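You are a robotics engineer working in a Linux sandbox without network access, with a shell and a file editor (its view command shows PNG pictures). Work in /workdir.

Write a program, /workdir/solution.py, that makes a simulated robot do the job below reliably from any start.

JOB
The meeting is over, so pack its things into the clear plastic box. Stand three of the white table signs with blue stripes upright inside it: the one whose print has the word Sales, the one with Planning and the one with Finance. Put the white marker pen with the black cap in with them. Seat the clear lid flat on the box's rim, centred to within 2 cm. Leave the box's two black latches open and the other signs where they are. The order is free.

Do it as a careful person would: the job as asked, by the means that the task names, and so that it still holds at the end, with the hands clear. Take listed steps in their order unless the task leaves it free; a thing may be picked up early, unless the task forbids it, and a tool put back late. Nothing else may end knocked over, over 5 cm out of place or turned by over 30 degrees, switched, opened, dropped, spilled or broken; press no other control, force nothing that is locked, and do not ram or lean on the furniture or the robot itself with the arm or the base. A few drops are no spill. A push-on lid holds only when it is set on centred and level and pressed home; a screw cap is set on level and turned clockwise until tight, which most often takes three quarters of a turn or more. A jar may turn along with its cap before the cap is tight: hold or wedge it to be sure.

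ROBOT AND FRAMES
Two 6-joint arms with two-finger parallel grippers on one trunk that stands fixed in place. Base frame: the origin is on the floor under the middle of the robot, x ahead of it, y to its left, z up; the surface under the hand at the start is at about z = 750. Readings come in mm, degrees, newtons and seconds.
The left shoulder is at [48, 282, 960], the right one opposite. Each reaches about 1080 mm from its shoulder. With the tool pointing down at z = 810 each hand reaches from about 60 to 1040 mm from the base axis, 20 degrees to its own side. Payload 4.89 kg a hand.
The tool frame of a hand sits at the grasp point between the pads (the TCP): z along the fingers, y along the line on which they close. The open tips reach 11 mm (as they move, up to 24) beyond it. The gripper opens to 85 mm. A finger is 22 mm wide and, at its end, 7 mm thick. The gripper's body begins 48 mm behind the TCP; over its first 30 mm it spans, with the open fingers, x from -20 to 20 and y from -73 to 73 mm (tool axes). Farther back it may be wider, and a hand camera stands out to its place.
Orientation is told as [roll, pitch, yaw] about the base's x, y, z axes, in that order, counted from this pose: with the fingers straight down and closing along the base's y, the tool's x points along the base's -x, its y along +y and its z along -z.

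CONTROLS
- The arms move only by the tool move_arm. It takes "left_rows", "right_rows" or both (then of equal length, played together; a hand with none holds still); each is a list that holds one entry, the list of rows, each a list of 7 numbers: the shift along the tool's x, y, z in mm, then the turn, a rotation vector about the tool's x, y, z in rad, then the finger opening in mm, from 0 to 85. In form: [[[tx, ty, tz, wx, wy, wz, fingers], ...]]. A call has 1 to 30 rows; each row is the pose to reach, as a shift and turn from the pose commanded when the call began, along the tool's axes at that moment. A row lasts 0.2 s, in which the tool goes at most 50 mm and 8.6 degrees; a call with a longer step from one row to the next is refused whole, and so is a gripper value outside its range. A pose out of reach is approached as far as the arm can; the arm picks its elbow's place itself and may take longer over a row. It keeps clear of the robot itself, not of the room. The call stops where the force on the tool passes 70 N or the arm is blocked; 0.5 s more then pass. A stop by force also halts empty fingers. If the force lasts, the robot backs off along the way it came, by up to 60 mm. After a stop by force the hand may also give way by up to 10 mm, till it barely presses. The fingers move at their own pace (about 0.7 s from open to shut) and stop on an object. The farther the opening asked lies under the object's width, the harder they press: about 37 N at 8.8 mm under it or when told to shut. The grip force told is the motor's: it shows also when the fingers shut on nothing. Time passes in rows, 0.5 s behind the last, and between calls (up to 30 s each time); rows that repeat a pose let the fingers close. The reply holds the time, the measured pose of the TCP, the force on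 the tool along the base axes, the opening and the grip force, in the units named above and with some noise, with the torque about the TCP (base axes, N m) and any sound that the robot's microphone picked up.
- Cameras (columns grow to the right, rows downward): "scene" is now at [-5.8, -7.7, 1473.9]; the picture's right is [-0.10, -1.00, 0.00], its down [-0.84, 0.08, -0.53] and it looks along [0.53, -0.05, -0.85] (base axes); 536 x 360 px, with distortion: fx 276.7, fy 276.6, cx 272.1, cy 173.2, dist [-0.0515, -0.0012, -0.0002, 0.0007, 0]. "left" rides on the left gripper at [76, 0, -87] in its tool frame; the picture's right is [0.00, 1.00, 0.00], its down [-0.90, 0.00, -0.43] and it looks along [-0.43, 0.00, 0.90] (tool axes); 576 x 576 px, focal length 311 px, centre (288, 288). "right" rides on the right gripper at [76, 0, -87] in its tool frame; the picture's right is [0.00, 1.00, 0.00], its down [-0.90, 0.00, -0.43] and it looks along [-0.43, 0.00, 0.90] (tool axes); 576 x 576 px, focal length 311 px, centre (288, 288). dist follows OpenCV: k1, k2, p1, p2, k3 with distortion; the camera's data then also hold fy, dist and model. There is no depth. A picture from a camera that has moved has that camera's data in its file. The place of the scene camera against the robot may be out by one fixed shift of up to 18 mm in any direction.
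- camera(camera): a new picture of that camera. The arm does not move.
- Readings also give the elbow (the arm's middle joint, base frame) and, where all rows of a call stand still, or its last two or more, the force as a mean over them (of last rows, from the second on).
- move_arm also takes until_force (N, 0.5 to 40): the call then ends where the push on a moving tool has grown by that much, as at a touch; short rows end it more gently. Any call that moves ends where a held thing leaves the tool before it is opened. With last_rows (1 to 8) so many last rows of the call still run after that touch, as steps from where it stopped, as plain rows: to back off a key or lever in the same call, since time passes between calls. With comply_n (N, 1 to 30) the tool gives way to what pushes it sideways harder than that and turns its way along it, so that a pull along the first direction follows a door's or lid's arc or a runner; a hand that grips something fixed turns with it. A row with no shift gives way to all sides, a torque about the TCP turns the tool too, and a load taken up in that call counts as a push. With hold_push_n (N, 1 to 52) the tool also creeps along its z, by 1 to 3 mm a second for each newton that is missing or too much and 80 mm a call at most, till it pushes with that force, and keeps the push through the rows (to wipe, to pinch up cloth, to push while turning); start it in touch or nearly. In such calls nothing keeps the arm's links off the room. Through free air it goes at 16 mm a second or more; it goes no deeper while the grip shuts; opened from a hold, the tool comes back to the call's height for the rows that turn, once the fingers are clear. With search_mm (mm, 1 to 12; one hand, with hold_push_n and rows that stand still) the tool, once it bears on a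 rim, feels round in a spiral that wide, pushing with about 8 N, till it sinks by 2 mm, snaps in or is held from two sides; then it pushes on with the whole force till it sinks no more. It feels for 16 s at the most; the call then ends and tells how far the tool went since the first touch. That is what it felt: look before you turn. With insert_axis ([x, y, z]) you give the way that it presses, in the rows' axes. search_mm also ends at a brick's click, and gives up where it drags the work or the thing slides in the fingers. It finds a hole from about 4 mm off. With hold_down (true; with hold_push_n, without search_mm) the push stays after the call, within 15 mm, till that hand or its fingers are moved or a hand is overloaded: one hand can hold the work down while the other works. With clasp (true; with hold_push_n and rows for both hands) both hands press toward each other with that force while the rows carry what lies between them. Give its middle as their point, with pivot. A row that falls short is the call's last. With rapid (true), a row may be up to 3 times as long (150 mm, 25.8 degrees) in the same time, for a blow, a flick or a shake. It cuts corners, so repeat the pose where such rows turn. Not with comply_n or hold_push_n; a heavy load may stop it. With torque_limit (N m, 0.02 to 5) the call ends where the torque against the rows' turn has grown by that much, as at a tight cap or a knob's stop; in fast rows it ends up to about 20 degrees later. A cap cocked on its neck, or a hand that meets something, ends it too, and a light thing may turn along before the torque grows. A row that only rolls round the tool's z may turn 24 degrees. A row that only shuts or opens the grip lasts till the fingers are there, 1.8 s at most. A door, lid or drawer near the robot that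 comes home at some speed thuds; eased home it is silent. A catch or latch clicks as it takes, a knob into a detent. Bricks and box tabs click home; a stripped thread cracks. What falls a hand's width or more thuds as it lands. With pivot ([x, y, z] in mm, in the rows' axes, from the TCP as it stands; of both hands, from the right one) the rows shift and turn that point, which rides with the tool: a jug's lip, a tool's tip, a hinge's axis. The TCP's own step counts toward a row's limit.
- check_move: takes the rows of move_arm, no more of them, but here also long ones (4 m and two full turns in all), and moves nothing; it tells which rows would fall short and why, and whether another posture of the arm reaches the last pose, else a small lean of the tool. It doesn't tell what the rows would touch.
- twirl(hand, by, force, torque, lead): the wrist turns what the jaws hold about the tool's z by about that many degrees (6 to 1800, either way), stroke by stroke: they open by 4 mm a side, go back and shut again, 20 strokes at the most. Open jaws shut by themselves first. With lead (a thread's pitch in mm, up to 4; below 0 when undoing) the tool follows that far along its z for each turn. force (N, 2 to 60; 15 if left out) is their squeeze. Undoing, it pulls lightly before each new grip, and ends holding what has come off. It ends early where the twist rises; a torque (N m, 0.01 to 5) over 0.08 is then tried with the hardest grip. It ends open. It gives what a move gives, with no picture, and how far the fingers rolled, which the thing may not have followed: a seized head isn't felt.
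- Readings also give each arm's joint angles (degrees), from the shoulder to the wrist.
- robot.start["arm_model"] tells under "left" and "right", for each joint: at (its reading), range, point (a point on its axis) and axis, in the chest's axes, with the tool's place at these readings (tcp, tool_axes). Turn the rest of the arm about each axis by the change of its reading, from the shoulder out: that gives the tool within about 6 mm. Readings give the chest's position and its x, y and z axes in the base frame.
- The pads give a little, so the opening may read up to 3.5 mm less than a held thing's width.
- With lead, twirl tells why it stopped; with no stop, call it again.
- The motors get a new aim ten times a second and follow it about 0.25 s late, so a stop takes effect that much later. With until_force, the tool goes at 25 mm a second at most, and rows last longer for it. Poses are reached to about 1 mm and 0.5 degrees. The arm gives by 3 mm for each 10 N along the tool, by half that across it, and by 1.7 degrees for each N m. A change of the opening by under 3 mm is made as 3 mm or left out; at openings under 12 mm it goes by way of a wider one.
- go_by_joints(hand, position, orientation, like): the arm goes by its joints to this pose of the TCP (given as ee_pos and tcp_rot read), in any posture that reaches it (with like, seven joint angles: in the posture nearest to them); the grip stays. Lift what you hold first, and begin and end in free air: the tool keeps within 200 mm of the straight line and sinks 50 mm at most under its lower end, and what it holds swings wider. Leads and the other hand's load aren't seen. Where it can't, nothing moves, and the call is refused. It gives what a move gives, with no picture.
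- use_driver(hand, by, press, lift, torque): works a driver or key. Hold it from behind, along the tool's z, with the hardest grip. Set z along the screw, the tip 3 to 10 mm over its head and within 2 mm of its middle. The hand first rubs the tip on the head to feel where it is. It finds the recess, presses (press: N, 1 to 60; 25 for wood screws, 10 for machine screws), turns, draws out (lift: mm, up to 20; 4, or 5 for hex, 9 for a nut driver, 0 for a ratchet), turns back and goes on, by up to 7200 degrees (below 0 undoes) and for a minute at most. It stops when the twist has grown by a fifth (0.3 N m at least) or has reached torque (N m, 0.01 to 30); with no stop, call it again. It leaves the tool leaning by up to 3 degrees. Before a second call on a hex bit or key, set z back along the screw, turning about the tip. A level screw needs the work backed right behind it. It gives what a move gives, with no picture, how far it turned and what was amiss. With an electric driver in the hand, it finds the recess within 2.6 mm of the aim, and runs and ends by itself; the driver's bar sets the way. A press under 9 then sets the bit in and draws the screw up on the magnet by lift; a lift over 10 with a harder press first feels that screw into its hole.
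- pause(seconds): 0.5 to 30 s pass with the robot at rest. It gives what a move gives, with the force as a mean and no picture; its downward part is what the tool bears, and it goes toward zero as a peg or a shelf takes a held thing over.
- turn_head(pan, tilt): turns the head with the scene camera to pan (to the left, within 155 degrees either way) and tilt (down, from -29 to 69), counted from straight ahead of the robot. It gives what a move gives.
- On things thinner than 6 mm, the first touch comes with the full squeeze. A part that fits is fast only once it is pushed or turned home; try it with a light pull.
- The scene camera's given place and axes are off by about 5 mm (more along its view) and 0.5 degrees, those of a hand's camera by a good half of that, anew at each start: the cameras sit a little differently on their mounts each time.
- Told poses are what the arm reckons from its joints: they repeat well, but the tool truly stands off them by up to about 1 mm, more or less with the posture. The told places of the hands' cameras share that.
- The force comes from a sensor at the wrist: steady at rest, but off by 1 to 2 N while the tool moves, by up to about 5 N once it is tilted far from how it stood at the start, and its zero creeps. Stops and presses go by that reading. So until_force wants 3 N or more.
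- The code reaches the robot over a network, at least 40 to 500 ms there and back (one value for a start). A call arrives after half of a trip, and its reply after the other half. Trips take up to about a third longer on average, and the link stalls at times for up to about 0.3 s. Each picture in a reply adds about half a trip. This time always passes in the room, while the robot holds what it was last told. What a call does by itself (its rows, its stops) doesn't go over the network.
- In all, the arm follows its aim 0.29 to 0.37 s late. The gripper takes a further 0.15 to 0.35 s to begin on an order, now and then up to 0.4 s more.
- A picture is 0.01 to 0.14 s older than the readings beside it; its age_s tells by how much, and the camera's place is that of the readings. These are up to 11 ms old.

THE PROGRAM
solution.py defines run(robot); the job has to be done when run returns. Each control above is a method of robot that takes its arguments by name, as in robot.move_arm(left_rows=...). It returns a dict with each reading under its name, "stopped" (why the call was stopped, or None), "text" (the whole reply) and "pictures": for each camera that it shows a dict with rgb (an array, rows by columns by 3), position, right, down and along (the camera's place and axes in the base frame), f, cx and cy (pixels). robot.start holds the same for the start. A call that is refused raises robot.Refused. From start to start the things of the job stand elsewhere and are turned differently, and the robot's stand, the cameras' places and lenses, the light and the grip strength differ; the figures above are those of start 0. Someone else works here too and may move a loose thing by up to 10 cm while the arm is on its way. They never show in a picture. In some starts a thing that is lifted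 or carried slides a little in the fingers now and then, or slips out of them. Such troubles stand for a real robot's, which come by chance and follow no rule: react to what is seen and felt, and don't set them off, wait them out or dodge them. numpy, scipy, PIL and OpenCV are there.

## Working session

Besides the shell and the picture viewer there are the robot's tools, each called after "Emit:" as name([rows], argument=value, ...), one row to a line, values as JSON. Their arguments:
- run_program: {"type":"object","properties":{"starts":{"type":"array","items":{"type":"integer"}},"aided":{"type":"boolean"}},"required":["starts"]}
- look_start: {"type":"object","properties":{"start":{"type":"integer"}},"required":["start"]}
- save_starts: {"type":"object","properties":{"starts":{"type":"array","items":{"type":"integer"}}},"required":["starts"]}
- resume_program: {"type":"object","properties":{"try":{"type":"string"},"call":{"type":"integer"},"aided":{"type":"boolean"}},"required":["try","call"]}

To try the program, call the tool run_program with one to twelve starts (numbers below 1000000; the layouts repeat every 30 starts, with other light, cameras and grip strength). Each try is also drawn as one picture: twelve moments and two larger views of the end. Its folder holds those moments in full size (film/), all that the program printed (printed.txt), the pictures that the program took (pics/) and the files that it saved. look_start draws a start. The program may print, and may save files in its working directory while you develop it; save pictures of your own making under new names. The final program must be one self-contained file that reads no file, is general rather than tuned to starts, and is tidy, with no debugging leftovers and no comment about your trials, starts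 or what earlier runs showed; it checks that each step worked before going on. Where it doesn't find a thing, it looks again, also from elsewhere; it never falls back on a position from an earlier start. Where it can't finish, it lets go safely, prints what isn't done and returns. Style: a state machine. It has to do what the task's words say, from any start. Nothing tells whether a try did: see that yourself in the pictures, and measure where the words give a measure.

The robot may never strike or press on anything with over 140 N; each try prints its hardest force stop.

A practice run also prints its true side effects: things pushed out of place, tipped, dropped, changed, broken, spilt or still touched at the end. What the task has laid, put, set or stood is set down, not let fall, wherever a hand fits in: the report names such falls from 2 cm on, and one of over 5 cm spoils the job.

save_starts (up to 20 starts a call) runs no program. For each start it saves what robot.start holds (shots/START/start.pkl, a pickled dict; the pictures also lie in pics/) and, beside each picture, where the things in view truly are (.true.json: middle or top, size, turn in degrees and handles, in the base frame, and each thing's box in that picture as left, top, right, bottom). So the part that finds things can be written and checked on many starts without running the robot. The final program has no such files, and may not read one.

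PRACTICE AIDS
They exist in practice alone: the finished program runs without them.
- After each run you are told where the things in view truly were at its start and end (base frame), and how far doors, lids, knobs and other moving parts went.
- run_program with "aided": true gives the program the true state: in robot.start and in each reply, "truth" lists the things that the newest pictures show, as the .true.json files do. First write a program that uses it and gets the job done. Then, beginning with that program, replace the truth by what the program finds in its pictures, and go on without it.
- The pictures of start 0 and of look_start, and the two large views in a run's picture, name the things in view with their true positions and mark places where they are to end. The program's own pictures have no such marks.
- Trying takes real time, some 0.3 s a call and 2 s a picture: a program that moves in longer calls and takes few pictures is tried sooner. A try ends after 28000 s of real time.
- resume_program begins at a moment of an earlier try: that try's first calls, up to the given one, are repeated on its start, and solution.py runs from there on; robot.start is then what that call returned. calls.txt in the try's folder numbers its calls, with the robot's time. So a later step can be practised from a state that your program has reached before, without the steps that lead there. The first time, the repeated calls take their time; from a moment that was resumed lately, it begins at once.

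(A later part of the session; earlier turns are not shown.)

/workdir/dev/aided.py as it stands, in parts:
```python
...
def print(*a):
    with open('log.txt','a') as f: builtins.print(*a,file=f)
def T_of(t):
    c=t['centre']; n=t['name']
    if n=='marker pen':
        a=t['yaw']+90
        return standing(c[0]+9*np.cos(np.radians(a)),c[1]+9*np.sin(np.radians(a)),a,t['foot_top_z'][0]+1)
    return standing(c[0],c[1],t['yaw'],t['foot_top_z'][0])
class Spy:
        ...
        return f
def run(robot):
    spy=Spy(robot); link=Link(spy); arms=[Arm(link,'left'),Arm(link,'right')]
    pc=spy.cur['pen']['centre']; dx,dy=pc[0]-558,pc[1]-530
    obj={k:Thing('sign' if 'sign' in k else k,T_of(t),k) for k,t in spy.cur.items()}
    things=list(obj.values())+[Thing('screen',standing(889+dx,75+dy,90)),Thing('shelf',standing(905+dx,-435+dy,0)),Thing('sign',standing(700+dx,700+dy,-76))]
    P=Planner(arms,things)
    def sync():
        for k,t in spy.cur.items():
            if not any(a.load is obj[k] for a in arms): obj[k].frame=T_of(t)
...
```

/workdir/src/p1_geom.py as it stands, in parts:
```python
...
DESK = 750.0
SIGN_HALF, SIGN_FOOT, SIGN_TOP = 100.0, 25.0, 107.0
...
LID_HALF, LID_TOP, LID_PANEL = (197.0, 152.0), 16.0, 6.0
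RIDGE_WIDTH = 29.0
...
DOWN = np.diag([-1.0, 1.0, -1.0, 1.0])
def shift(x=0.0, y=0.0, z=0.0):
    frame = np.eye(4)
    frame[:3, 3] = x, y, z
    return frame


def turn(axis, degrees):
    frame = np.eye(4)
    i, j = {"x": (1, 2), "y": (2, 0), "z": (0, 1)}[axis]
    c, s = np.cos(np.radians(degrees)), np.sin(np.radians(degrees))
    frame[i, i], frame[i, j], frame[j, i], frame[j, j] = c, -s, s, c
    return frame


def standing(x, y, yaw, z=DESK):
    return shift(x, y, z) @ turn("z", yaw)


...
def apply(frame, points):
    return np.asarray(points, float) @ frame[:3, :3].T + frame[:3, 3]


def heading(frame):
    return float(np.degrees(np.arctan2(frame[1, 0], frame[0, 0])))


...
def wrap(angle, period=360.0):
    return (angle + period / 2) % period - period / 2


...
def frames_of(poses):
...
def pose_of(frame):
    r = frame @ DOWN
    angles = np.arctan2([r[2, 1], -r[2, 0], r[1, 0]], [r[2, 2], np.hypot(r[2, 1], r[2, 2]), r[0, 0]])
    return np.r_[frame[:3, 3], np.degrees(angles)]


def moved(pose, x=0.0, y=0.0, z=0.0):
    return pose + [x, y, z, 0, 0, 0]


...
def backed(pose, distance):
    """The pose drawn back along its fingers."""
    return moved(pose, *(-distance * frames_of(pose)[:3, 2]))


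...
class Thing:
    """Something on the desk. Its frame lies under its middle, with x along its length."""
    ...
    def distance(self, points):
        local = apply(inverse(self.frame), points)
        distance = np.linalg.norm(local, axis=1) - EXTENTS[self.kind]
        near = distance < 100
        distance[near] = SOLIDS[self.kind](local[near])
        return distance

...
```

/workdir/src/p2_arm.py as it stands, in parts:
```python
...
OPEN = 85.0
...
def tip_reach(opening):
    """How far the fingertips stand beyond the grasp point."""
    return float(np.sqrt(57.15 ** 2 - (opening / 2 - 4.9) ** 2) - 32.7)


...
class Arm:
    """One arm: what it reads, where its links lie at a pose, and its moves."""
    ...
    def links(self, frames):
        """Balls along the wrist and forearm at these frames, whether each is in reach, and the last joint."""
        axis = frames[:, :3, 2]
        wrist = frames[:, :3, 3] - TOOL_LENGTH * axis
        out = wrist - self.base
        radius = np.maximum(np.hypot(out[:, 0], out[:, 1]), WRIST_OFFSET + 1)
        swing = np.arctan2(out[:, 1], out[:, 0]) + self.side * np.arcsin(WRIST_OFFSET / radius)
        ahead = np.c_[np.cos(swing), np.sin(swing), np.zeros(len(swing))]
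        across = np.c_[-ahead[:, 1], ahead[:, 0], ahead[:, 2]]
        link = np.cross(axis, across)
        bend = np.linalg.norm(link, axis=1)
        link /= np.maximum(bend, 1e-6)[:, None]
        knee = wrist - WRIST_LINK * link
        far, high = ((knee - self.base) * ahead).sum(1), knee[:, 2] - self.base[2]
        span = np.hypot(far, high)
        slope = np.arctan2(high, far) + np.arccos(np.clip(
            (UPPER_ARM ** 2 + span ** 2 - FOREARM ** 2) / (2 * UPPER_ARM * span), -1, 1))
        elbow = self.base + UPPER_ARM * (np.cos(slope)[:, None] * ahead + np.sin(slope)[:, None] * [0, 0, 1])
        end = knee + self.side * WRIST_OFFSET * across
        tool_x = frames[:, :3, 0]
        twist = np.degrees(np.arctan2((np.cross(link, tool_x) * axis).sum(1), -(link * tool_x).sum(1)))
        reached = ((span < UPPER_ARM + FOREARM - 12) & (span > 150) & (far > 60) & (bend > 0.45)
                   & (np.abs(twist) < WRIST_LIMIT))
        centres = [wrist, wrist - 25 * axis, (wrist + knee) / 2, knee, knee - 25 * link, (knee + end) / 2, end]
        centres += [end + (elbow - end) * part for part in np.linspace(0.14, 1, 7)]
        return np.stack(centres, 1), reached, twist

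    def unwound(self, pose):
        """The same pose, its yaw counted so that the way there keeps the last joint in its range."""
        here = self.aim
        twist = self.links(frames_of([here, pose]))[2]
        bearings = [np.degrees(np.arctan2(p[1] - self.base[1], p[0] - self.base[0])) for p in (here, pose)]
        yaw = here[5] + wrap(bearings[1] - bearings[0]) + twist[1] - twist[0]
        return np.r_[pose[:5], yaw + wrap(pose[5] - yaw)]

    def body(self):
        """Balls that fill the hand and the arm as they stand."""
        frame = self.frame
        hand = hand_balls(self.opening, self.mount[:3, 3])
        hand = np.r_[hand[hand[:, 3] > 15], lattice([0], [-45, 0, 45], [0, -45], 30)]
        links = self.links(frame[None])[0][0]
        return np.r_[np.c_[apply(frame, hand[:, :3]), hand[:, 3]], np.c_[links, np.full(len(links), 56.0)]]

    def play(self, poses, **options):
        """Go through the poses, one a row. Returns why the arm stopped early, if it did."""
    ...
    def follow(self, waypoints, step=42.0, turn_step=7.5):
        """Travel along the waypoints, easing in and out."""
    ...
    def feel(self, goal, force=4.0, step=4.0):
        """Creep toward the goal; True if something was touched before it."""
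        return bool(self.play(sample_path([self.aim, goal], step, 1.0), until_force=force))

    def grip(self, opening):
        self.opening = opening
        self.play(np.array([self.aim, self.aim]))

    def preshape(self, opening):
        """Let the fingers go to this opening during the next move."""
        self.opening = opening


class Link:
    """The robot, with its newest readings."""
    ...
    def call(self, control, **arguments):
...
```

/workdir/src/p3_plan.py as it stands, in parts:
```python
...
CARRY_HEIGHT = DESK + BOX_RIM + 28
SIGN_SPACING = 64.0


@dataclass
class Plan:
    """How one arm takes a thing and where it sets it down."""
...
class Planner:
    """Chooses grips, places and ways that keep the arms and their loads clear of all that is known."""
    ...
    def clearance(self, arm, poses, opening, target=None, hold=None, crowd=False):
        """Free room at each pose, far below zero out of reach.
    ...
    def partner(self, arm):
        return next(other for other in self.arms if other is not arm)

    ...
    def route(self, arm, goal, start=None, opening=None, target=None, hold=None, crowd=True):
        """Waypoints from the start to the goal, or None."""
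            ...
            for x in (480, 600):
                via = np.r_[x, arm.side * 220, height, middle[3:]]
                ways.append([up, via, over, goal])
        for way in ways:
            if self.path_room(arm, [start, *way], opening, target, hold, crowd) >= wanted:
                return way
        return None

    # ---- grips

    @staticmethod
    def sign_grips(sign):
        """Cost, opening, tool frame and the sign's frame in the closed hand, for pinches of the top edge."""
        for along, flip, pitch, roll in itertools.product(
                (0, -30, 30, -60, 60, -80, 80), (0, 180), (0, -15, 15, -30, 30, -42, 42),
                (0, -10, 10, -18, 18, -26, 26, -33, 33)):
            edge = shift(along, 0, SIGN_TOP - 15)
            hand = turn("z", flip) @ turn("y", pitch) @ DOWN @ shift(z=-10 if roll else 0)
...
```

```bash
cd /workdir && grep -l MOVED runs/01*/log.txt; python3 - <<'E'
s=open('dev/aided.py').read()
open('dev/spy.py','w').write(s[:s.index('def run(robot)')])
E
cat > dev/e6.py <<'E'
def run(robot):
    spy=Spy(robot); link=Link(spy); L,R=[Arm(link,'left'),Arm(link,'right')]
    L.follow([np.array([400,560,1150,0,0,0.])])
    for roll,op in ((10,42),(0,42),(14,42),(7,42)):
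        link.call('camera',camera='scene')
        lid=T_of(spy.cur['lid'])
        edge=LID_HALF[1]-RIDGE_WIDTH/2
        hand=turn('x',-roll)@DOWN
        local=shift(0,edge,11)@hand
        tipz=apply(local,[[0,-RIDGE_WIDTH/2-1,tip_reach(RIDGE_WIDTH)]])[0,2]
        local=local@shift(z=(tipz-LID_PANEL)/np.cos(np.radians(roll)))
        g=pose_of(lid@local); R.preshape(op)
        R.follow([moved(g,z=120),moved(g,z=20)])
        hit=R.feel(moved(g,z=-10),3,1.5)
        link.call('pause',seconds=.5)
        print('roll',roll,'touch',hit,(R.pose-g).round(1),R.force)
        R.play(np.array([moved(R.aim,z=3.2)]*2)); g=R.aim
        R.grip(0); print(' gripped',R.force,link.last['right_gripper_force'])
        try:
            for z in (25,60,100,60,100,60):
                R.follow([moved(g,z=z)],20); link.call('camera',camera='right')
                t=spy.cur['lid']; print('  z',z,'lid rise',t['centre'][2]-758-z,'tilt',t['tilt'],R.width,link.last['right_torque'])
            R.feel(moved(g,z=-4),5)
        except Setback as e: print('SB',e)
        R.grip(op); R.follow([moved(R.aim,z=100)])
E
cat src/p1_geom.py src/p2_arm.py src/p3_plan.py dev/spy.py dev/e6.py > solution.py
```

```text
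(no output)
```

Emit:
run_program(starts=[13,17,9], aided=true)

```text
start 13: the program ran to its end; ended at 144 s after 85 calls; force stops 0; side effects: none; picture: runs/012_start13/film.png
truly, at the start (base frame, mm): table sign middle [761.0, -330.0, 804.0], turned -67.0 degrees; storage box top [569.0, 121.0, 754.0], turned -89.0 degrees; table sign middle [464.0, -573.0, 804.0], turned -162.0 degrees; table sign middle [326.0, 187.0, 804.0], turned -107.0 degrees; marker pen middle [508.0, 430.0, 759.0], turned -90.0 degrees; clear box lid middle [429.0, -303.0, 758.0], turned 8.0 degrees; rim of the clear storage box top [569.0, 121.0, 881.0], turned -89.0 degrees; right latch of the clear box middle [571.0, -87.0, 860.0], turned to 158.0 degrees (shut 0.0, open 158.0); clear storage box middle [569.0, 121.0, 822.0], turned -89.0 degrees; left latch of the clear box middle [567.0, 329.0, 860.0], turned to 158.0 degrees (shut 0.0, open 158.0)
truly, at the end (base frame, mm): table sign middle [761.0, -330.0, 804.0], turned -67.0 degrees; storage box top [569.0, 121.0, 754.0], turned -89.0 degrees; table sign middle [464.0, -573.0, 804.0], turned -162.0 degrees; table sign middle [326.0, 187.0, 804.0], turned -107.0 degrees; marker pen middle [508.0, 430.0, 759.0], turned -90.0 degrees; clear box lid middle [430.0, -310.0, 758.0], turned 8.0 degrees; rim of the clear storage box top [569.0, 121.0, 881.0], turned -89.0 degrees; right latch of the clear box middle [571.0, -87.0, 860.0], turned to 158.0 degrees (shut 0.0, open 158.0); clear storage box middle [569.0, 121.0, 822.0], turned -89.0 degrees; left latch of the clear box middle [567.0, 329.0, 860.0], turned to 158.0 degrees (shut 0.0, open 158.0); black marker pen cap middle [561.0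, 430.0, 760.0], turned -90.0 degrees; table sign middle [650.0, 600.0, 804.0], turned -76.0 degrees
truly, parts that move: right latch of the clear box turns from 0 (shut) to 158 (open) degrees: 158 at the start, 158 to 158 on the way, 158 at the end; left latch of the clear box turns from 0 (shut) to 158 (open) degrees: 158 at the start, 158 to 158 on the way, 158 at the end

start 17: the program ran to its end; ended at 160 s after 85 calls; force stops 0; side effects: none; picture: runs/012_start17/film.png
truly, at the start (base frame, mm): table sign middle [761.0, -230.0, 804.0], turned -67.0 degrees; storage box top [569.0, 221.0, 754.0], turned -89.0 degrees; table sign middle [466.0, -586.0, 804.0], turned 112.0 degrees; table sign middle [362.0, 171.0, 804.0], turned 82.0 degrees; marker pen middle [508.0, 530.0, 759.0], turned -90.0 degrees; clear box lid middle [426.0, -252.0, 758.0], turned 8.0 degrees; rim of the clear storage box top [569.0, 221.0, 881.0], turned -89.0 degrees; left latch of the clear box middle [567.0, 429.0, 860.0], turned to 158.0 degrees (shut 0.0, open 158.0); right latch of the clear box middle [571.0, 13.0, 860.0], turned to 158.0 degrees (shut 0.0, open 158.0); clear storage box middle [569.0, 221.0, 822.0], turned -89.0 degrees; earbud case lid middle [795.0, -462.0, 937.0], turned to -0.0 degrees (shut 0.0, open 100.0); power bank middle [846.0, -391.0, 917.0], turned -133.0 degrees; earbud case middle [795.0, -462.0, 916.0], turned -70.0 degrees; canister flap middle [906.0, -441.0, 1032.0], turned to -0.0 degrees (shut 0.0, open 130.0); yellow canister lid middle [905.0, -442.0, 1020.0], turned -123.0 degrees; wipes canister middle [905.0, -442.0, 963.0], turned -123.0 degrees
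truly, at the end (base frame, mm): table sign middle [761.0, -230.0, 804.0], turned -67.0 degrees; storage box top [569.0, 221.0, 754.0], turned -89.0 degrees; table sign middle [466.0, -586.0, 804.0], turned 112.0 degrees; table sign middle [362.0, 171.0, 804.0], turned 82.0 degrees; marker pen middle [508.0, 530.0, 759.0], turned -90.0 degrees; clear box lid middle [426.0, -260.0, 758.0], turned 8.0 degrees; rim of the clear storage box top [569.0, 221.0, 881.0], turned -89.0 degrees; right latch of the clear box middle [571.0, 13.0, 860.0], turned to 158.0 degrees (shut 0.0, open 158.0); left latch of the clear box middle [567.0, 429.0, 860.0], turned to 158.0 degrees (shut 0.0, open 158.0); clear storage box middle [569.0, 221.0, 822.0], turned -89.0 degrees; black marker pen cap middle [561.0, 530.0, 760.0], turned -90.0 degrees
truly, parts that move: left latch of the clear box turns from 0 (shut) to 158 (open) degrees: 158 at the start, 158 to 158 on the way, 158 at the end; right latch of the clear box turns from 0 (shut) to 158 (open) degrees: 158 at the start, 158 to 158 on the way, 158 at the end; earbud case lid turns from 0 (shut) to 100 (open) degrees: -0 at the start, -0 to -0 on the way, -0 at the end; canister flap turns from 0 (shut) to 130 (open) degrees: -0 at the start, -0 to -0 on the way, -0 at the end

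start 9: the program ran to its end; ended at 140 s after 85 calls; force stops 0; side effects: none; picture: runs/012_start9/film.png
truly, at the start (base frame, mm): table sign middle [761.0, -330.0, 804.0], turned -67.0 degrees; storage box top [608.0, 160.0, 754.0], turned 107.0 degrees; table sign middle [497.0, -627.0, 804.0], turned 130.0 degrees; table sign middle [279.0, -11.0, 804.0], turned -99.0 degrees; marker pen middle [508.0, 430.0, 759.0], turned -90.0 degrees; clear box lid middle [418.0, -314.0, 758.0], turned 8.0 degrees; rim of the clear storage box top [608.0, 160.0, 881.0], turned 107.0 degrees; clear storage box middle [608.0, 160.0, 822.0], turned 107.0 degrees; right latch of the clear box middle [546.0, 358.0, 860.0], turned to 158.0 degrees (shut 0.0, open 158.0); left latch of the clear box middle [670.0, -39.0, 860.0], turned to 158.0 degrees (shut 0.0, open 158.0)
truly, at the end (base frame, mm): table sign middle [761.0, -330.0, 804.0], turned -67.0 degrees; storage box top [608.0, 160.0, 754.0], turned 107.0 degrees; table sign middle [497.0, -627.0, 804.0], turned 130.0 degrees; table sign middle [279.0, -11.0, 804.0], turned -99.0 degrees; marker pen middle [508.0, 430.0, 759.0], turned -90.0 degrees; clear box lid middle [418.0, -322.0, 758.0], turned 8.0 degrees; rim of the clear storage box top [608.0, 160.0, 881.0], turned 107.0 degrees; left latch of the clear box middle [670.0, -39.0, 860.0], turned to 158.0 degrees (shut 0.0, open 158.0); right latch of the clear box middle [546.0, 358.0, 860.0], turned to 158.0 degrees (shut 0.0, open 158.0); clear storage box middle [608.0, 160.0, 822.0], turned 107.0 degrees; black marker pen cap middle [561.0, 430.0, 760.0], turned -90.0 degrees; table sign middle [650.0, 600.0, 804.0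], turned -76.0 degrees
truly, parts that move: right latch of the clear box turns from 0 (shut) to 158 (open) degrees: 158 at the start, 158 to 158 on the way, 158 at the end; left latch of the clear box turns from 0 (shut) to 158 (open) degrees: 158 at the start, 158 to 158 on the way, 158 at the end
```

```bash
cd /workdir && for s in 13 17 9; do echo == $s; grep -v "^   #" runs/012_start$s/log.txt | cut -c1-130; done
```

```text
== 13
roll 10 touch True [-0.6  0.2  0.  -0.2  0.   0. ] [-0.2 -1.6  0.9]
 gripped [-0.1 -0.6 -0.1] 31.1
  z 25 lid rise -1.0 tilt 0 28.8 [0.26, 0.05, -0.01]
  z 60 lid rise -1.0 tilt 0 28.8 [0.34, 0.06, -0.02]
  z 100 lid rise -1.0 tilt 0 28.8 [0.29, 0.02, 0.0]
  z 60 lid rise -1.0 tilt 0 28.8 [0.44, 0.03, 0.01]
  z 100 lid rise -1.0 tilt 0 28.8 [0.29, 0.06, -0.01]
  z 60 lid rise -1.0 tilt 0 28.8 [0.37, 0.06, 0.01]
roll 0 touch True [ 0.2  0.1 -1.1  0.   0.2  0. ] [ 0.  -0.4  1.6]
 gripped [-0.7 -0.1  0.7] 30.8
  z 25 lid rise -13.0 tilt 5 28.0 [0.18, 0.05, -0.02]
  z 60 lid rise -19.0 tilt 7 27.6 [0.3, -0.16, 0.0]
  z 100 lid rise -20.0 tilt 7 27.6 [0.24, 0.07, 0.0]
  z 60 lid rise -19.0 tilt 7 27.6 [0.25, 0.0, 0.01]
  z 100 lid rise -19.0 tilt 7 27.6 [0.25, -0.03, -0.01]
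  z 60 lid rise -19.0 tilt 7 27.6 [0.23, 0.03, 0.0]
roll 14 touch True [-0.5  0.1  2.4  1.2  0.1  0. ] [-0.2 -1.1  0.2]
 gripped [ 0.4  0.2 -0.3] 30.7
  z 25 lid rise 0.0 tilt 0 28.4 [0.25, 0.0, 0.0]
  z 60 lid rise 0.0 tilt 0 28.4 [0.29, 0.07, -0.02]
  z 100 lid rise 0.0 tilt 0 28.4 [0.27, 0.05, -0.01]
  z 60 lid rise -1.0 tilt 0 28.4 [0.38, -0.04, 0.03]
  z 100 lid rise 0.0 tilt 0 28.4 [0.3, -0.02, 0.01]
  z 60 lid rise 0.0 tilt 0 28.4 [0.3, 0.02, 0.01]
roll 7 touch True [ 0.   0.1 -2.1  0.   0.3  0. ] [-0.3 -0.9  1.1]
 gripped [-0.9 -0.6  2.9] 30.7
  z 25 lid rise 0.0 tilt 0 29.2 [0.33, 0.06, -0.01]
  z 60 lid rise 0.0 tilt 0 29.2 [0.26, 0.03, -0.01]
  z 100 lid rise 0.0 tilt 0 29.2 [0.27, 0.12, -0.03]
  z 60 lid rise -1.0 tilt 0 29.2 [0.34, 0.03, 0.0]
  z 100 lid rise 0.0 tilt 0 29.2 [0.29, 0.05, -0.02]
  z 60 lid rise -1.0 tilt 0 29.2 [0.28, 0.06, -0.01]
== 17
roll 10 touch True [ 0.5  0.4 -0.1  0.1 -0.2  0. ] [ 0.2 -0.5  0.1]
 gripped [ 0.6  0.6 -0.2] 44.0
  z 25 lid rise 0.0 tilt 0 28.7 [0.31, 0.11, -0.03]
  z 60 lid rise 0.0 tilt 0 28.4 [0.37, -0.05, 0.03]
  z 100 lid rise 0.0 tilt 0 28.4 [0.28, 0.06, -0.01]
  z 60 lid rise 0.0 tilt 0 28.4 [0.33, 0.06, 0.05]
  z 100 lid rise 0.0 tilt 0 28.4 [0.31, 0.06, 0.0]
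  z 60 lid rise 0.0 tilt 0 28.4 [0.25, 0.0, 0.03]
roll 0 touch True [ 0.2 -0.4 -1.5  0.   0.1 -0.1] [ 0.  -1.2  0. ]
 gripped [-1.3 -1.8  2.1] 44.2
  z 25 lid rise -9.0 tilt 3 28.1 [0.37, 0.01, -0.02]
  z 60 lid rise -8.0 tilt 3 28.1 [0.4, 0.1, -0.01]
  z 100 lid rise -9.0 tilt 3 28.1 [0.3, 0.03, -0.02]
  z 60 lid rise -9.0 tilt 3 28.1 [0.33, 0.0, 0.02]
  z 100 lid rise -9.0 tilt 3 28.1 [0.27, 0.12, 0.0]
  z 60 lid rise -9.0 tilt 3 28.1 [0.33, 0.01, 0.01]
roll 14 touch True [0.  0.1 2.2 1.1 0.  0.2] [ 0.2 -1.   0.5]
 gripped [ 1. -1.  1.] 43.7
  z 25 lid rise -1.0 tilt 0 28.4 [0.37, 0.0, 0.01]
  z 60 lid rise 0.0 tilt 0 28.4 [0.16, 0.05, -0.01]
  z 100 lid rise 0.0 tilt 0 28.4 [0.42, 0.04, 0.0]
  z 60 lid rise 0.0 tilt 0 28.4 [0.34, 0.09, 0.01]
  z 100 lid rise 0.0 tilt 0 28.4 [0.45, 0.05, 0.02]
  z 60 lid rise 0.0 tilt 0 28.4 [0.39, 0.05, 0.06]
roll 7 touch True [ 0.9 -0.6 -2.3  0.1  0.2  0.1] [ 0.  -0.8 -0.1]
 gripped [ 0.4 -0.6  0.1] 44.0
  z 25 lid rise 0.0 tilt 0 29.0 [0.38, 0.09, -0.01]
  z 60 lid rise 0.0 tilt 0 29.0 [0.4, 0.08, -0.02]
  z 100 lid rise 0.0 tilt 0 29.0 [0.42, 0.04, 0.01]
  z 60 lid rise 0.0 tilt 0 29.0 [0.31, 0.07, 0.01]
  z 100 lid rise 0.0 tilt 0 29.0 [0.25, 0.01, 0.01]
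  z 60 lid rise -1.0 tilt 0 29.0 [0.37, 0.0, 0.02]
== 9
roll 10 touch True [ 0.1 -0.1 -0.5 -0.1  0.2  0.1] [0.2 0.3 0.1]
 gripped [ 0.1  0.4 -0.7] 29.7
  z 25 lid rise -2.0 tilt 1 28.8 [0.15, 0.1, 0.0]
  z 60 lid rise -1.0 tilt 0 28.8 [0.16, 0.13, -0.01]
  z 100 lid rise -1.0 tilt 0 28.8 [0.1, 0.06, -0.02]
  z 60 lid rise -19.0 tilt 7 27.9 [0.17, 0.15, 0.02]
  z 100 lid rise -19.0 tilt 7 27.9 [0.13, 0.06, 0.02]
  z 60 lid rise -19.0 tilt 7 27.9 [0.28, 0.09, 0.02]
roll 0 touch True [-0.2 -0.2 -1.6  0.   0.1  0.1] [ 0.3 -0.8  0.4]
 gripped [-0.3  1.  -0.2] 30.1
  z 25 lid rise -12.0 tilt 5 27.9 [0.12, -0.02, 0.04]
  z 60 lid rise -28.0 tilt 11 27.3 [0.26, 0.07, 0.02]
  z 100 lid rise -29.0 tilt 11 27.3 [0.16, 0.16, -0.01]
  z 60 lid rise -29.0 tilt 11 27.3 [0.26, 0.12, 0.03]
  z 100 lid rise -29.0 tilt 11 27.3 [0.18, 0.16, 0.02]
  z 60 lid rise -29.0 tilt 11 27.3 [0.25, 0.06, 0.01]
roll 14 touch True [-0.3  0.4  2.2  0.8  0.2  0. ] [-0.1  0.1  0.3]
 gripped [1.2 0.3 0.1] 30.2
  z 25 lid rise 0.0 tilt 0 28.3 [0.16, 0.08, 0.02]
  z 60 lid rise 0.0 tilt 0 28.3 [0.08, 0.23, -0.04]
  z 100 lid rise 0.0 tilt 0 28.3 [0.08, 0.14, -0.01]
  z 60 lid rise 0.0 tilt 0 28.3 [0.19, 0.21, -0.01]
  z 100 lid rise 0.0 tilt 0 28.3 [0.22, 0.07, 0.01]
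  z 60 lid rise 0.0 tilt 0 28.3 [0.25, 0.11, 0.0]
roll 7 touch True [ 0.2  0.2 -2.5  0.2 -0.2  0. ] [0.4 0.3 1.1]
 gripped [ 0.2  0.3 -0.9] 29.8
  z 25 lid rise -8.0 tilt 3 28.8 [0.15, 0.0, 0.02]
  z 60 lid rise -8.0 tilt 3 28.8 [0.31, 0.11, 0.01]
  z 100 lid rise -8.0 tilt 3 28.8 [0.17, 0.13, -0.01]
  z 60 lid rise -9.0 tilt 3 28.8 [0.14, 0.1, 0.01]
  z 100 lid rise -9.0 tilt 3 28.8 [0.13, 0.17, 0.01]
  z 60 lid rise -9.0 tilt 3 28.8 [0.22, 0.08, 0.02]
```

```bash
cd /workdir && cat > dev/e7.py <<'E'
def tipped(base,theta):
    return base@shift(0,SIGN_FOOT,0)@turn('x',-theta)@shift(0,-SIGN_FOOT,0)
def run(robot):
    spy=Spy(robot); link=Link(spy); L,R=[Arm(link,'left'),Arm(link,'right')]
    s=T_of(spy.cur['sign1'])
    def show(tag): link.call('pause',seconds=1); link.call('camera',camera='right'); link.call('camera',camera='scene'); t=spy.cur['sign1']; print(tag,t['centre'],t['yaw'],t['tilt'],R.force,R.width)
    hand=shift(0,0,SIGN_TOP-5)@DOWN
    if abs(heading(s))>90: s=s@turn('z',180)
    R.preshape(30); g=pose_of(s@hand); R.follow([moved(g,z=100),g]); R.grip(0)
    base=standing(600,-620,-90)
    R.follow([moved(g,z=20),moved(pose_of(base@hand),z=20),moved(pose_of(base@hand),z=1)])
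    R.play(np.array([moved(pose_of(tipped(base,a)@hand),z=1) for a in range(0,46,3)]))
    R.grip(30); R.follow([backed(R.aim,60)]); show('tipped')
    R.follow([np.array([600,-620,1000,0,0,-90.])]); show('look')
    R.follow([np.array([560,-620,950,0,0,0.])]); show('look')
    c=spy.cur['sign1']['centre']
    base=standing(c[0]-57.7-25,c[1],-90)
    for flip,theta,overlap in ((0,26,14),):
        # tool z along +y of the sign, closing along z
        hand=shift(0,-SIGN_FOOT+overlap-24.3,2)@turn('x',-90)@turn('z',flip)
        g=moved(pose_of(tipped(base,103)@hand),z=1); print('g',g)
        R.preshape(24); g=R.unwound(g); R.follow([backed(g,80)]); R.feel(g); show('at foot'); R.grip(0); show('gripped')
        ps=np.array([R.unwound(moved(pose_of(tipped(base,a)@hand),z=3)) for a in np.linspace(103,theta,27)])
        print(R.links(frames_of(ps))[1], R.links(frames_of(ps))[0][-1,:7].round())
        for part in (ps[:14],ps[14:22],ps[22:]):
            print(R.play(part,until_force=6)); show('turning')
        print(R.feel(moved(R.aim,z=-5),3,1)); show('down')
        R.grip(12); show('opened')
        R.follow([backed(R.aim,25)],4); show('backed')
        R.follow([moved(backed(R.aim,25),z=100)]); show('away')
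E
cat src/p1_geom.py src/p2_arm.py src/p3_plan.py dev/spy.py dev/e7.py > solution.py
```

```text
(no output)
```

Emit:
run_program(starts=[13], aided=true)

```text
start 13: the program crashed; ended at 20 s after 6 calls; force stops 0; side effects: sign tipped; picture: runs/013_start13/film.png
truly, at the start (base frame, mm): table sign middle [761.0, -330.0, 804.0], turned -67.0 degrees; storage box top [569.0, 121.0, 754.0], turned -89.0 degrees; table sign middle [464.0, -573.0, 804.0], turned -162.0 degrees; table sign middle [326.0, 187.0, 804.0], turned -107.0 degrees; marker pen middle [508.0, 430.0, 759.0], turned -90.0 degrees; clear box lid middle [429.0, -303.0, 758.0], turned 8.0 degrees; rim of the clear storage box top [569.0, 121.0, 881.0], turned -89.0 degrees; right latch of the clear box middle [571.0, -87.0, 860.0], turned to 158.0 degrees (shut 0.0, open 158.0); clear storage box middle [569.0, 121.0, 822.0], turned -89.0 degrees; left latch of the clear box middle [567.0, 329.0, 860.0], turned to 158.0 degrees (shut 0.0, open 158.0)
truly, at the end (base frame, mm): table sign middle [761.0, -330.0, 804.0], turned -67.0 degrees; storage box top [569.0, 121.0, 754.0], turned -89.0 degrees; table sign middle [689.0, -621.0, 764.0], turned 91.0 degrees; table sign middle [326.0, 187.0, 804.0], turned -107.0 degrees; marker pen middle [508.0, 430.0, 759.0], turned -90.0 degrees; clear box lid middle [429.0, -303.0, 758.0], turned 8.0 degrees; rim of the clear storage box top [569.0, 121.0, 881.0], turned -89.0 degrees; earbud case middle [812.0, -565.0, 916.0], turned -78.0 degrees; earbud case lid middle [812.0, -565.0, 937.0], turned to -0.0 degrees (shut 0.0, open 100.0); power bank middle [847.0, -491.0, 917.0], turned -133.0 degrees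; wipes canister middle [905.0, -542.0, 963.0], turned -123.0 degrees; yellow canister lid middle [905.0, -542.0, 1020.0], turned -123.0 degrees; canister flap middle [906.0, -541.0, 1032.0], turned to -0.0 degrees (shut 0.0, open 130.0); clear storage box middle [569.0, 121.0, 822.0], turned -89.0 degrees; left latch of the clear box middle [567.0, 329.0, 860.0], turned to 158.0 degrees (shut 0.0, open 158.0); right latch of the clear box middle [571.0, -87.0, 860.0], turned to 158.0 degrees (shut 0.0, open 158.0)
truly, parts that move: right latch of the clear box turns from 0 (shut) to 158 (open) degrees: 158 at the start, 158 to 158 on the way, 158 at the end; left latch of the clear box turns from 0 (shut) to 158 (open) degrees: 158 at the start, 158 to 158 on the way, 158 at the end; right pedestal top drawer slides from 0 (shut) to 360 (open) mm: 0 at the start, 0 to 0 on the way, 0 at the end; earbud case lid turns from 0 (shut) to 100 (open) degrees: -0 at the start, -0 to -0 on the way, -0 at the end; drawer key turns from 0 (shut) to 90 (open) degrees: 90 at the start, 90 to 90 on the way, 90 at the end; canister flap turns from 0 (shut) to 130 (open) degrees: -0 at the start, -0 to -0 on the way, -0 at the end
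Traceback (most recent call last):
  File "solution.py", line 710, in run
    R.grip(30); R.follow([backed(R.aim,60)]); show('tipped')
                ~~~~~~~~^^^^^^^^^^^^^^^^^^^^
  File "solution.py", line 374, in follow
    raise Setback(f"the {self.name} arm stopped on its way: {stopped}")
<run_path>.Setback: the right arm stopped on its way: the pose was not reached
```

```bash
cd /workdir && grep -v "^   #" runs/013_start13/log.txt | cut -c1-150; ls runs/013_start13/pics | grep png | tr '\n' ' '
```

```text
000_left.png 000_right.png 000_scene.png 
```

```bash
cd /workdir && sed -i 's/base=standing(600,-620,-90)/base=standing(470,-690,-90)/; s/np.array(\[600,-620,1000,0,0,-90.\])/np.array([470,-690,1000,0,0,-90.])/; s/np.array(\[560,-620,950,0,0,0.\])/np.array([560,-690,950,0,0,0.])/; s/for a in range(0,46,3)/for a in range(0,43,3)/' dev/e7.py && cat src/p1_geom.py src/p2_arm.py src/p3_plan.py dev/spy.py dev/e7.py > solution.py
```

```text
(no output)
```

Emit:
run_program(starts=[13], aided=true)

```text
start 13: the program crashed; ended at 83 s after 51 calls; force stops 0; side effects: none; picture: runs/014_start13/film.png
truly, at the start (base frame, mm): table sign middle [761.0, -330.0, 804.0], turned -67.0 degrees; storage box top [569.0, 121.0, 754.0], turned -89.0 degrees; table sign middle [464.0, -573.0, 804.0], turned -162.0 degrees; table sign middle [326.0, 187.0, 804.0], turned -107.0 degrees; marker pen middle [508.0, 430.0, 759.0], turned -90.0 degrees; clear box lid middle [429.0, -303.0, 758.0], turned 8.0 degrees; rim of the clear storage box top [569.0, 121.0, 881.0], turned -89.0 degrees; right latch of the clear box middle [571.0, -87.0, 860.0], turned to 158.0 degrees (shut 0.0, open 158.0); clear storage box middle [569.0,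 121.0, 822.0], turned -89.0 degrees; left latch of the clear box middle [567.0, 329.0, 860.0], turned to 158.0 degrees (shut 0.0, open 158.0)
truly, at the end (base frame, mm): table sign middle [761.0, -330.0, 804.0], turned -67.0 degrees; storage box top [569.0, 121.0, 754.0], turned -89.0 degrees; table sign middle [470.0, -689.0, 804.0], turned 91.0 degrees; table sign middle [326.0, 187.0, 804.0], turned -107.0 degrees; marker pen middle [508.0, 430.0, 759.0], turned -90.0 degrees; clear box lid middle [429.0, -303.0, 758.0], turned 8.0 degrees; rim of the clear storage box top [569.0, 121.0, 881.0], turned -89.0 degrees; right pedestal top drawer middle [433.0, -638.0, 527.0], slid to 0.0 (shut 0.0, open 360.0); clear storage box middle [569.0, 121.0, 822.0], turned -89.0 degrees; earbud case middle [795.0, -562.0, 916.0], turned -70.0 degrees; left latch of the clear box middle [567.0, 329.0, 860.0], turned to 158.0 degrees (shut 0.0, open 158.0); earbud case lid middle [795.0, -562.0, 937.0], turned to -0.0 degrees (shut 0.0, open 100.0); right latch of the clear box middle [571.0, -87.0, 860.0], turned to 158.0 degrees (shut 0.0, open 158.0)
truly, parts that move: right latch of the clear box turns from 0 (shut) to 158 (open) degrees: 158 at the start, 158 to 158 on the way, 158 at the end; left latch of the clear box turns from 0 (shut) to 158 (open) degrees: 158 at the start, 158 to 158 on the way, 158 at the end; right pedestal top drawer slides from 0 (shut) to 360 (open) mm: 0 at the start, 0 to 0 on the way, 0 at the end; earbud case lid turns from 0 (shut) to 100 (open) degrees: -0 at the start, -0 to -0 on the way, -0 at the end; drawer key turns from 0 (shut) to 90 (open) degrees: 90 at the start, 90 to 90 on the way, 90 at the end; canister flap turns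 from 0 (shut) to 130 (open) degrees: -0 at the start, -0 to -0 on the way, -0 at the end; right pedestal middle drawer slides from 0 (shut) to 360 (open) mm: 0 at the start, 0 to 0 on the way, 0 at the end
Traceback (most recent call last):
  File "solution.py", line 727, in run
    R.follow([moved(backed(R.aim,25),z=100)]); show('away')
    ~~~~~~~~^^^^^^^^^^^^^^^^^^^^^^^^^^^^^^^^^
  File "solution.py", line 374, in follow
    raise Setback(f"the {self.name} arm stopped on its way: {stopped}")
<run_path>.Setback: the right arm stopped on its way: the pose was not reached
```

```bash
cd /workdir && grep -v "^   #" runs/014_start13/log.txt | cut -c1-150; ls runs/014_start13/pics | grep png | tr '\n' ' '
```

```text
tipped [558.0, -690.0, 764.0] 89.0 103 [0.  0.1 1.5] 30.0
look [558.0, -690.0, 764.0] 89.0 103 [ 0.4 -0.6  0. ] 30.0
look [558.0, -690.0, 764.0] 89.0 103 [-0.4 -0.5  0.6] 30.0
g [ 515.81328871 -690.          809.3046128    13.            0.
   90.        ]
at foot [558.0, -690.0, 764.0] 89.0 103 [ 0.1 -0.2  1. ] 24.0
gripped [558.0, -690.0, 764.0] 90.0 103 [ 0.3 -0.1  0.8] 4.4
[ True  True  True  True  True  True  True  True  True  True  True  True
  True  True  True  True  True  True  True  True  True  True  True  True
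  True  True  True] [[ 229. -690.  887.]
 [ 207. -690.  898.]
 [ 223. -642.  875.]
 [ 217. -594.  862.]
 [ 214. -570.  856.]
 [ 151. -602.  862.]
 [  84. -611.  862.]]
None
turning [537.0, -689.0, 798.0] 90.0 65 [-0.9 -0.9 -0.3] 4.4
None
turning [516.0, -690.0, 810.0] 90.0 41 [-2.  -0.8 -2.1] 4.4
None
turning [501.0, -689.0, 812.0] 90.0 26 [-2.3 -0.3 -0.7] 4.4
True
down [501.0, -689.0, 809.0] 90.0 26 [-2.9 -0.1  0. ] 4.4
opened [496.0, -690.0, 809.0] 90.0 22 [-2.5 -0.7  1.8] 12.0
backed [470.0, -689.0, 804.0] 91.0 0 [-2.2 -0.4  0.4] 12.0
      EXTRA {'right hand out of reach, approached as far as the arm can': 'row 3 (row 3: joint 6 at its end (1 is at the shoulder); short by 31.0 mm a
000_left.png 000_right.png 000_scene.png 011_right.png 012_scene.png 015_right.png 017_scene.png 021_right.png 022_scene.png 027_right.png 028_scene.png 031_right.png 032_scene.png 036_right.png 037_scene.png 040_right.png 041_scene.png 044_right.png 045_scene.png 048_right.png 049_scene.png 052_right.png 053_scene.png 056_right.png 058_scene.png 
```

```bash
cd /workdir && cat dev/mont.py | head -20; ls runs/011_start9/pics/*.png | tail -4; ls runs/011_start14/pics/*.png | tail -4; python3 dev/mont.py viz/a.png 3 1 runs/014_start13/pics/015_right.png runs/014_start13/pics/021_right.png runs/014_start13/pics/017_scene.png $(ls runs/011_start9/pics/*.png | tail -3)
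```

```text
import cv2,numpy as np,sys,glob
out=sys.argv[1]; cols=int(sys.argv[2]); sc=float(sys.argv[3]); fs=sys.argv[4:]
ims=[]
for f in fs:
    i=cv2.imread(f); i=cv2.resize(i,None,fx=sc,fy=sc,interpolation=cv2.INTER_AREA if sc<1 else cv2.INTER_CUBIC)
    cv2.putText(i,f.split('/')[-1][:-4],(4,16),0,.5,(0,255,255),1); ims.append(i)
H=max(i.shape[0] for i in ims);W=max(i.shape[1] for i in ims)
ims=[cv2.copyMakeBorder(i,0,H-i.shape[0],0,W-i.shape[1],0) for i in ims]
while len(ims)%cols: ims.append(np.zeros_like(ims[0]))
cv2.imwrite(out,np.vstack([np.hstack(ims[k:k+cols]) for k in range(0,len(ims),cols)]))
runs/011_start9/pics/094_right.png
runs/011_start9/pics/097_scene.png
runs/011_start9/pics/098_right.png
runs/011_start9/pics/102_scene.png
runs/011_start14/pics/103_right.png
runs/011_start14/pics/107_scene.png
runs/011_start14/pics/108_right.png
runs/011_start14/pics/112_scene.png
```

View /workdir/viz/a.png

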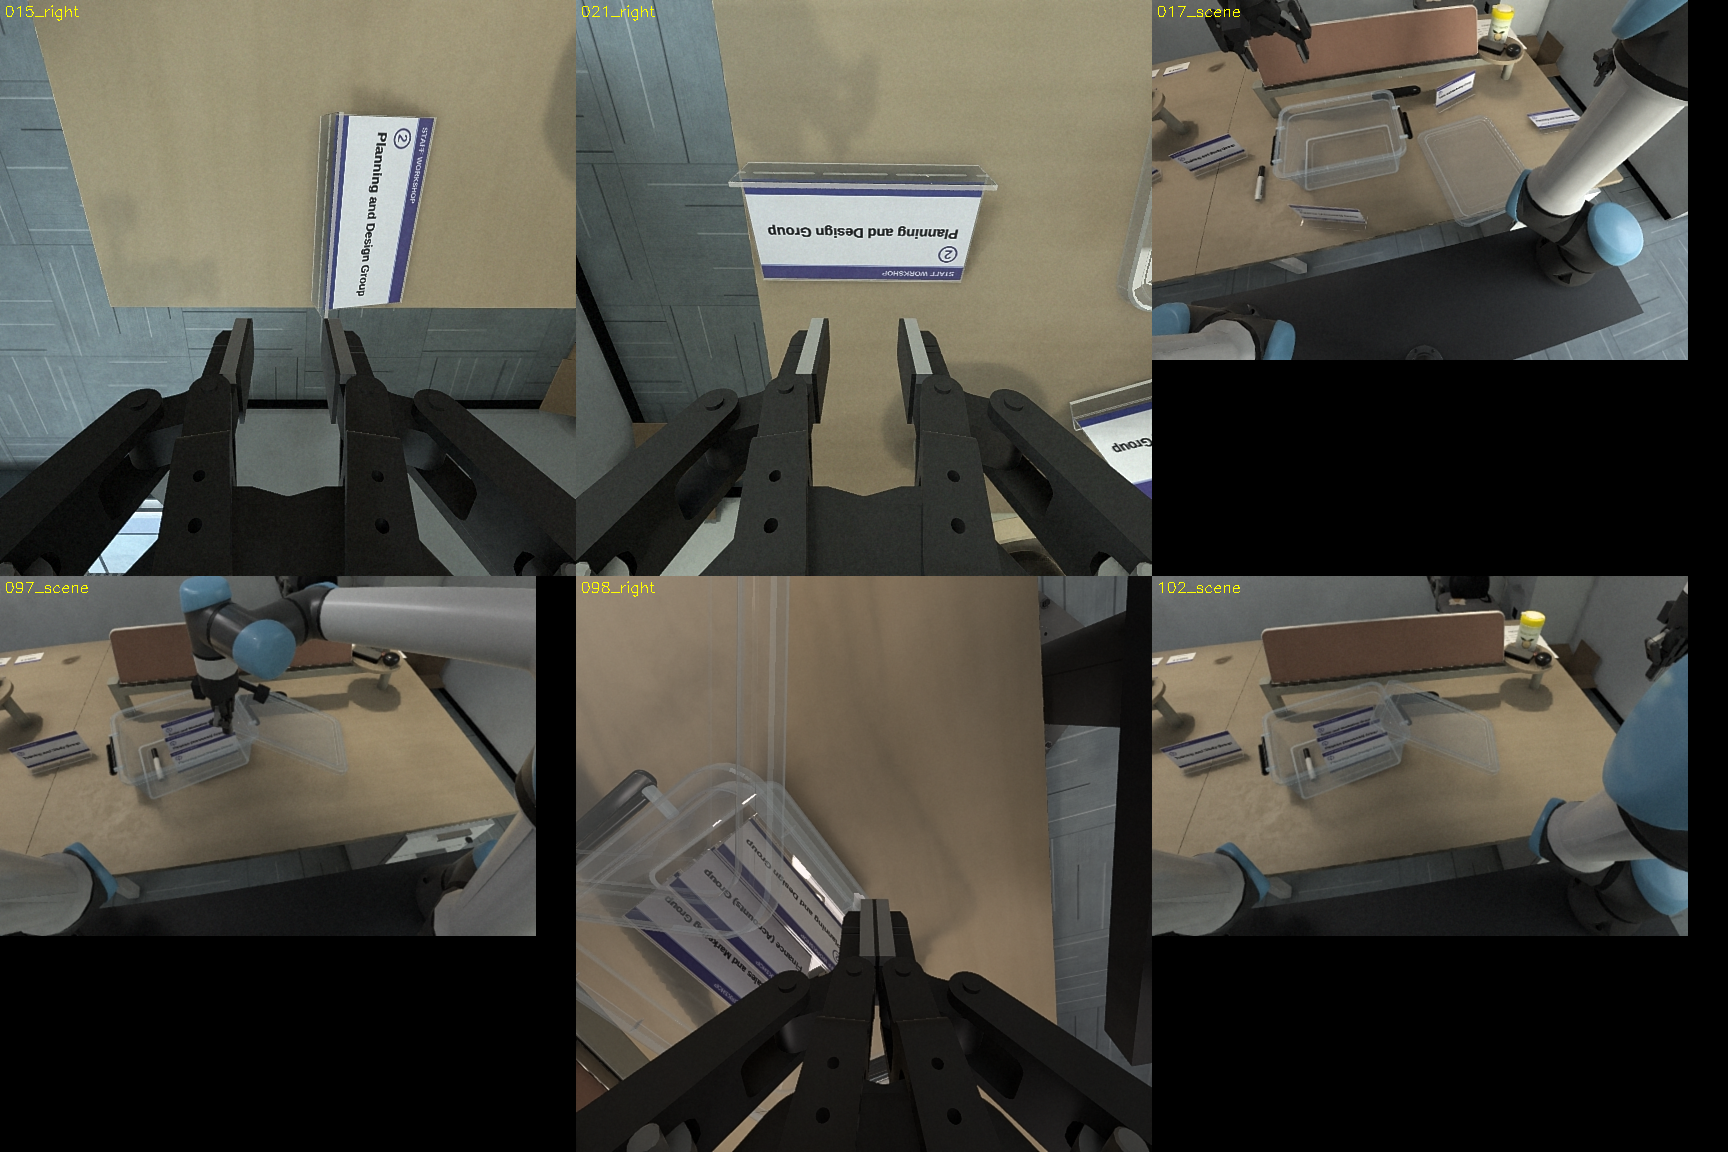

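```bash
cd /workdir && python3 - <<'E'
s=open('src/p2_arm.py').read()
s=s.replace("(bend > 0.45)","(bend > 0.55)")
open('src/p2_arm.py','w').write(s)
s=open('src/p3_plan.py').read()
s=s.replace('''    # ---- grips
''','''    # ---- looks

    def looks(self, arm, points, distance, directions):
        """Cost, bearing and pose of free places for the hand's camera, looking at the points."""
        middle = points.mean(0)
        sight = arm.mount[:3, :3] @ SIGHT
        options = []
        for cost, bearing, elevation in directions:
            toward = turn("z", bearing)[:3, :3] @ turn("y", -elevation)[:3, 0]
            eye = middle + distance * toward
            rays = (eye + (points - eye) * np.linspace(0.1, 0.8, 12)[:, None, None]).reshape(-1, 3)
            cost += sum(OPACITY[thing.kind] * np.mean((thing.distance(rays) < 8).reshape(12, -1).any(0))
                        for thing in self.things)
            for yaw in np.arange(0, 360, 45) + bearing:
                frame = turn("z", yaw) @ DOWN
                axis = np.cross(frame[:3, :3] @ sight, -toward)
                angle = np.arccos(np.clip(-toward @ frame[:3, :3] @ sight, -1, 1))
                frame[:3, :3] = Rotation.from_rotvec(
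                    axis / max(np.linalg.norm(axis), 1e-9) * angle).as_matrix() @ frame[:3, :3]
                frame[:3, 3] = eye - frame[:3, :3] @ arm.mount[:3, 3]
                options.append((cost + np.degrees(angle) / 12, bearing, pose_of(frame)))
        room = self.clearance(arm, [option[2] for option in options], OPEN, crowd=True)
        found = []
        for (cost, bearing, pose), free in zip(options, room):
            if free >= 25 and pose[2] >= LOOK_HEIGHT:
                pose = arm.unwound(pose)
                travel = np.linalg.norm(pose[:3] - arm.aim[:3]) / 250 + abs(pose[5] - arm.aim[5]) / 60
                found.append((cost + travel, bearing, pose))
        return sorted(found, key=lambda option: option[0])

    # ---- grips
''')
s=s.replace('''SIGN_SPACING = 64.0
''','''SIGN_SPACING = 64.0
LOOK_HEIGHT = DESK + 175
SIGHT = np.array([0.0, -0.3, 0.954])
OPACITY = {"sign": 25, "pen": 0, "lid": 4, "box": 6, "screen": 40, "shelf": 40}
''')
open('src/p3_plan.py','w').write(s)
E
cat > dev/collect.py <<'E'
import pickle
def run(robot):
    spy=Spy(robot); link=Link(spy); arms=L,R=[Arm(link,'left'),Arm(link,'right')]
    pc=spy.cur['pen']['centre']; dx,dy=pc[0]-558,pc[1]-530
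    obj={k:Thing('sign' if 'sign' in k else k,T_of(t),k) for k,t in spy.cur.items()}
    things=list(obj.values())+[Thing('screen',standing(889+dx,75+dy,90)),Thing('shelf',standing(905+dx,-435+dy,0)),Thing('sign',standing(700+dx,700+dy,-76))]
    P=Planner(arms,things); data=[]
    def snap(cam,tag):
        p=link.call('camera',camera=cam)['pictures'][cam]
        a=L if cam=='left' else R
        data.append(dict(p,cam=cam,tag=tag,tool=a.frame,width=a.width,bodies=[L.body(),R.body()]))
    def go(arm,goal):
        way=P.route(arm,arm.unwound(goal))
        if way is None: print('no route',goal); return False
        arm.follow(way); return True
    def park(arm): go(arm,np.array([400,arm.side*560,1150,0,0,0.]))
    SURVEY={'left':[(400,250,0,0),(560,420,-10,-90),(600,200,-20,0),(560,60,-10,90),(560,330,-10,90)],
            'right':[(400,-420,0,0),(520,-330,-10,-90),(600,-380,-20,0),(540,-560,-10,90),(540,-230,-10,90)]}
    for arm in arms:
        park(P.partner(arm))
        for x,y,pitch,yaw in SURVEY[arm.name]:
            if go(arm,np.array([x,y,1125.,0,pitch,yaw])): snap(arm.name,'survey')
    park(R); snap('scene','survey')
    for name,th in obj.items():
        if th.kind=='sign':
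            pts=apply(th.frame,[[x,0,55] for x in(-90,0,90)]); h=heading(th.frame)
            dirs=[(abs(o)/10+abs(e-50)/6,h+s+o,e) for s in(90,-90) for o in(0,-20,20,-40,40) for e in(42,50,58,66)]; dist=290;n=1
        else:
            pts=apply(th.frame,[[x,0,70 if name=='box' else 10] for x in(-50,0,50)]); h=heading(th.frame)
            dirs=[(abs(e-80)/6,h+b,e) for b in range(0,360,45) for e in(70,80)]; dist={'pen':300,'lid':380,'box':400}[name];n=2 if name!='pen' else 1
        prev=None
        for k in range(n):
            opts=sorted([(c+(0 if prev is None else abs(abs(wrap(p[5]-prev))-180)/20),i,p) for i,a in enumerate(arms) for c,b,p in P.looks(a,pts,dist,dirs)[:60]],key=lambda o:o[0])
            for c,i,p in opts[:5]:
                if go(arms[i],p): snap(arms[i].name,name); prev=p[5]; print(name,i,round(c,1),p.round()); break
            else: print(name,'NO LOOK')
        park(arms[i])
    pickle.dump(dict(views=data,truth={k:t.frame for k,t in obj.items()},d=(dx,dy),mounts={a.name:a.mount for a in arms}),open('data.pkl','wb'))
E
cat src/p1_geom.py src/p2_arm.py src/p3_plan.py dev/spy.py dev/collect.py > solution.py
```

```text
(no output)
```

Emit:
run_program(starts=[0], aided=true)

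```text
start 0: the program ran to its end; ended at 111 s after 46 calls; force stops 0; side effects: none; picture: runs/015_start0/film.png
truly, at the start (base frame, mm): table sign middle [823.0, -175.0, 804.0], turned 85.0 degrees; storage box top [665.0, 264.0, 754.0], turned -93.0 degrees; table sign middle [562.0, -517.0, 804.0], turned 40.0 degrees; table sign middle [386.0, 32.0, 804.0], turned 167.0 degrees; marker pen middle [558.0, 530.0, 759.0], turned -90.0 degrees; clear box lid middle [530.0, -210.0, 758.0], turned 8.0 degrees; rim of the clear storage box top [665.0, 264.0, 881.0], turned -93.0 degrees; clear storage box middle [665.0, 264.0, 822.0], turned -93.0 degrees; right latch of the clear box middle [653.0, 56.0, 860.0], turned to 158.0 degrees (shut 0.0, open 158.0); left latch of the clear box middle [677.0, 472.0, 860.0], turned to 158.0 degrees (shut 0.0, open 158.0)
truly, at the end (base frame, mm): table sign middle [823.0, -175.0, 804.0], turned 85.0 degrees; storage box top [665.0, 264.0, 754.0], turned -93.0 degrees; table sign middle [562.0, -517.0, 804.0], turned 40.0 degrees; table sign middle [386.0, 32.0, 804.0], turned 167.0 degrees; marker pen middle [558.0, 530.0, 759.0], turned -90.0 degrees; clear box lid middle [530.0, -210.0, 758.0], turned 8.0 degrees; rim of the clear storage box top [665.0, 264.0, 881.0], turned -93.0 degrees; left latch of the clear box middle [677.0, 472.0, 860.0], turned to 158.0 degrees (shut 0.0, open 158.0); black marker pen cap middle [611.0, 530.0, 760.0], turned -90.0 degrees
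truly, parts that move: right latch of the clear box turns from 0 (shut) to 158 (open) degrees: 158 at the start, 158 to 158 on the way, 158 at the end; left latch of the clear box turns from 0 (shut) to 158 (open) degrees: 158 at the start, 158 to 158 on the way, 158 at the end; earbud case lid turns from 0 (shut) to 100 (open) degrees: -0 at the start, -0 to -0 on the way, -0 at the end; canister flap turns from 0 (shut) to 130 (open) degrees: -0 at the start, -0 to -0 on the way, -0 at the end; right cable flap turns from 0 (shut) to 100 (open) degrees: -0 at the start, -0 to -0 on the way, -0 at the end
```

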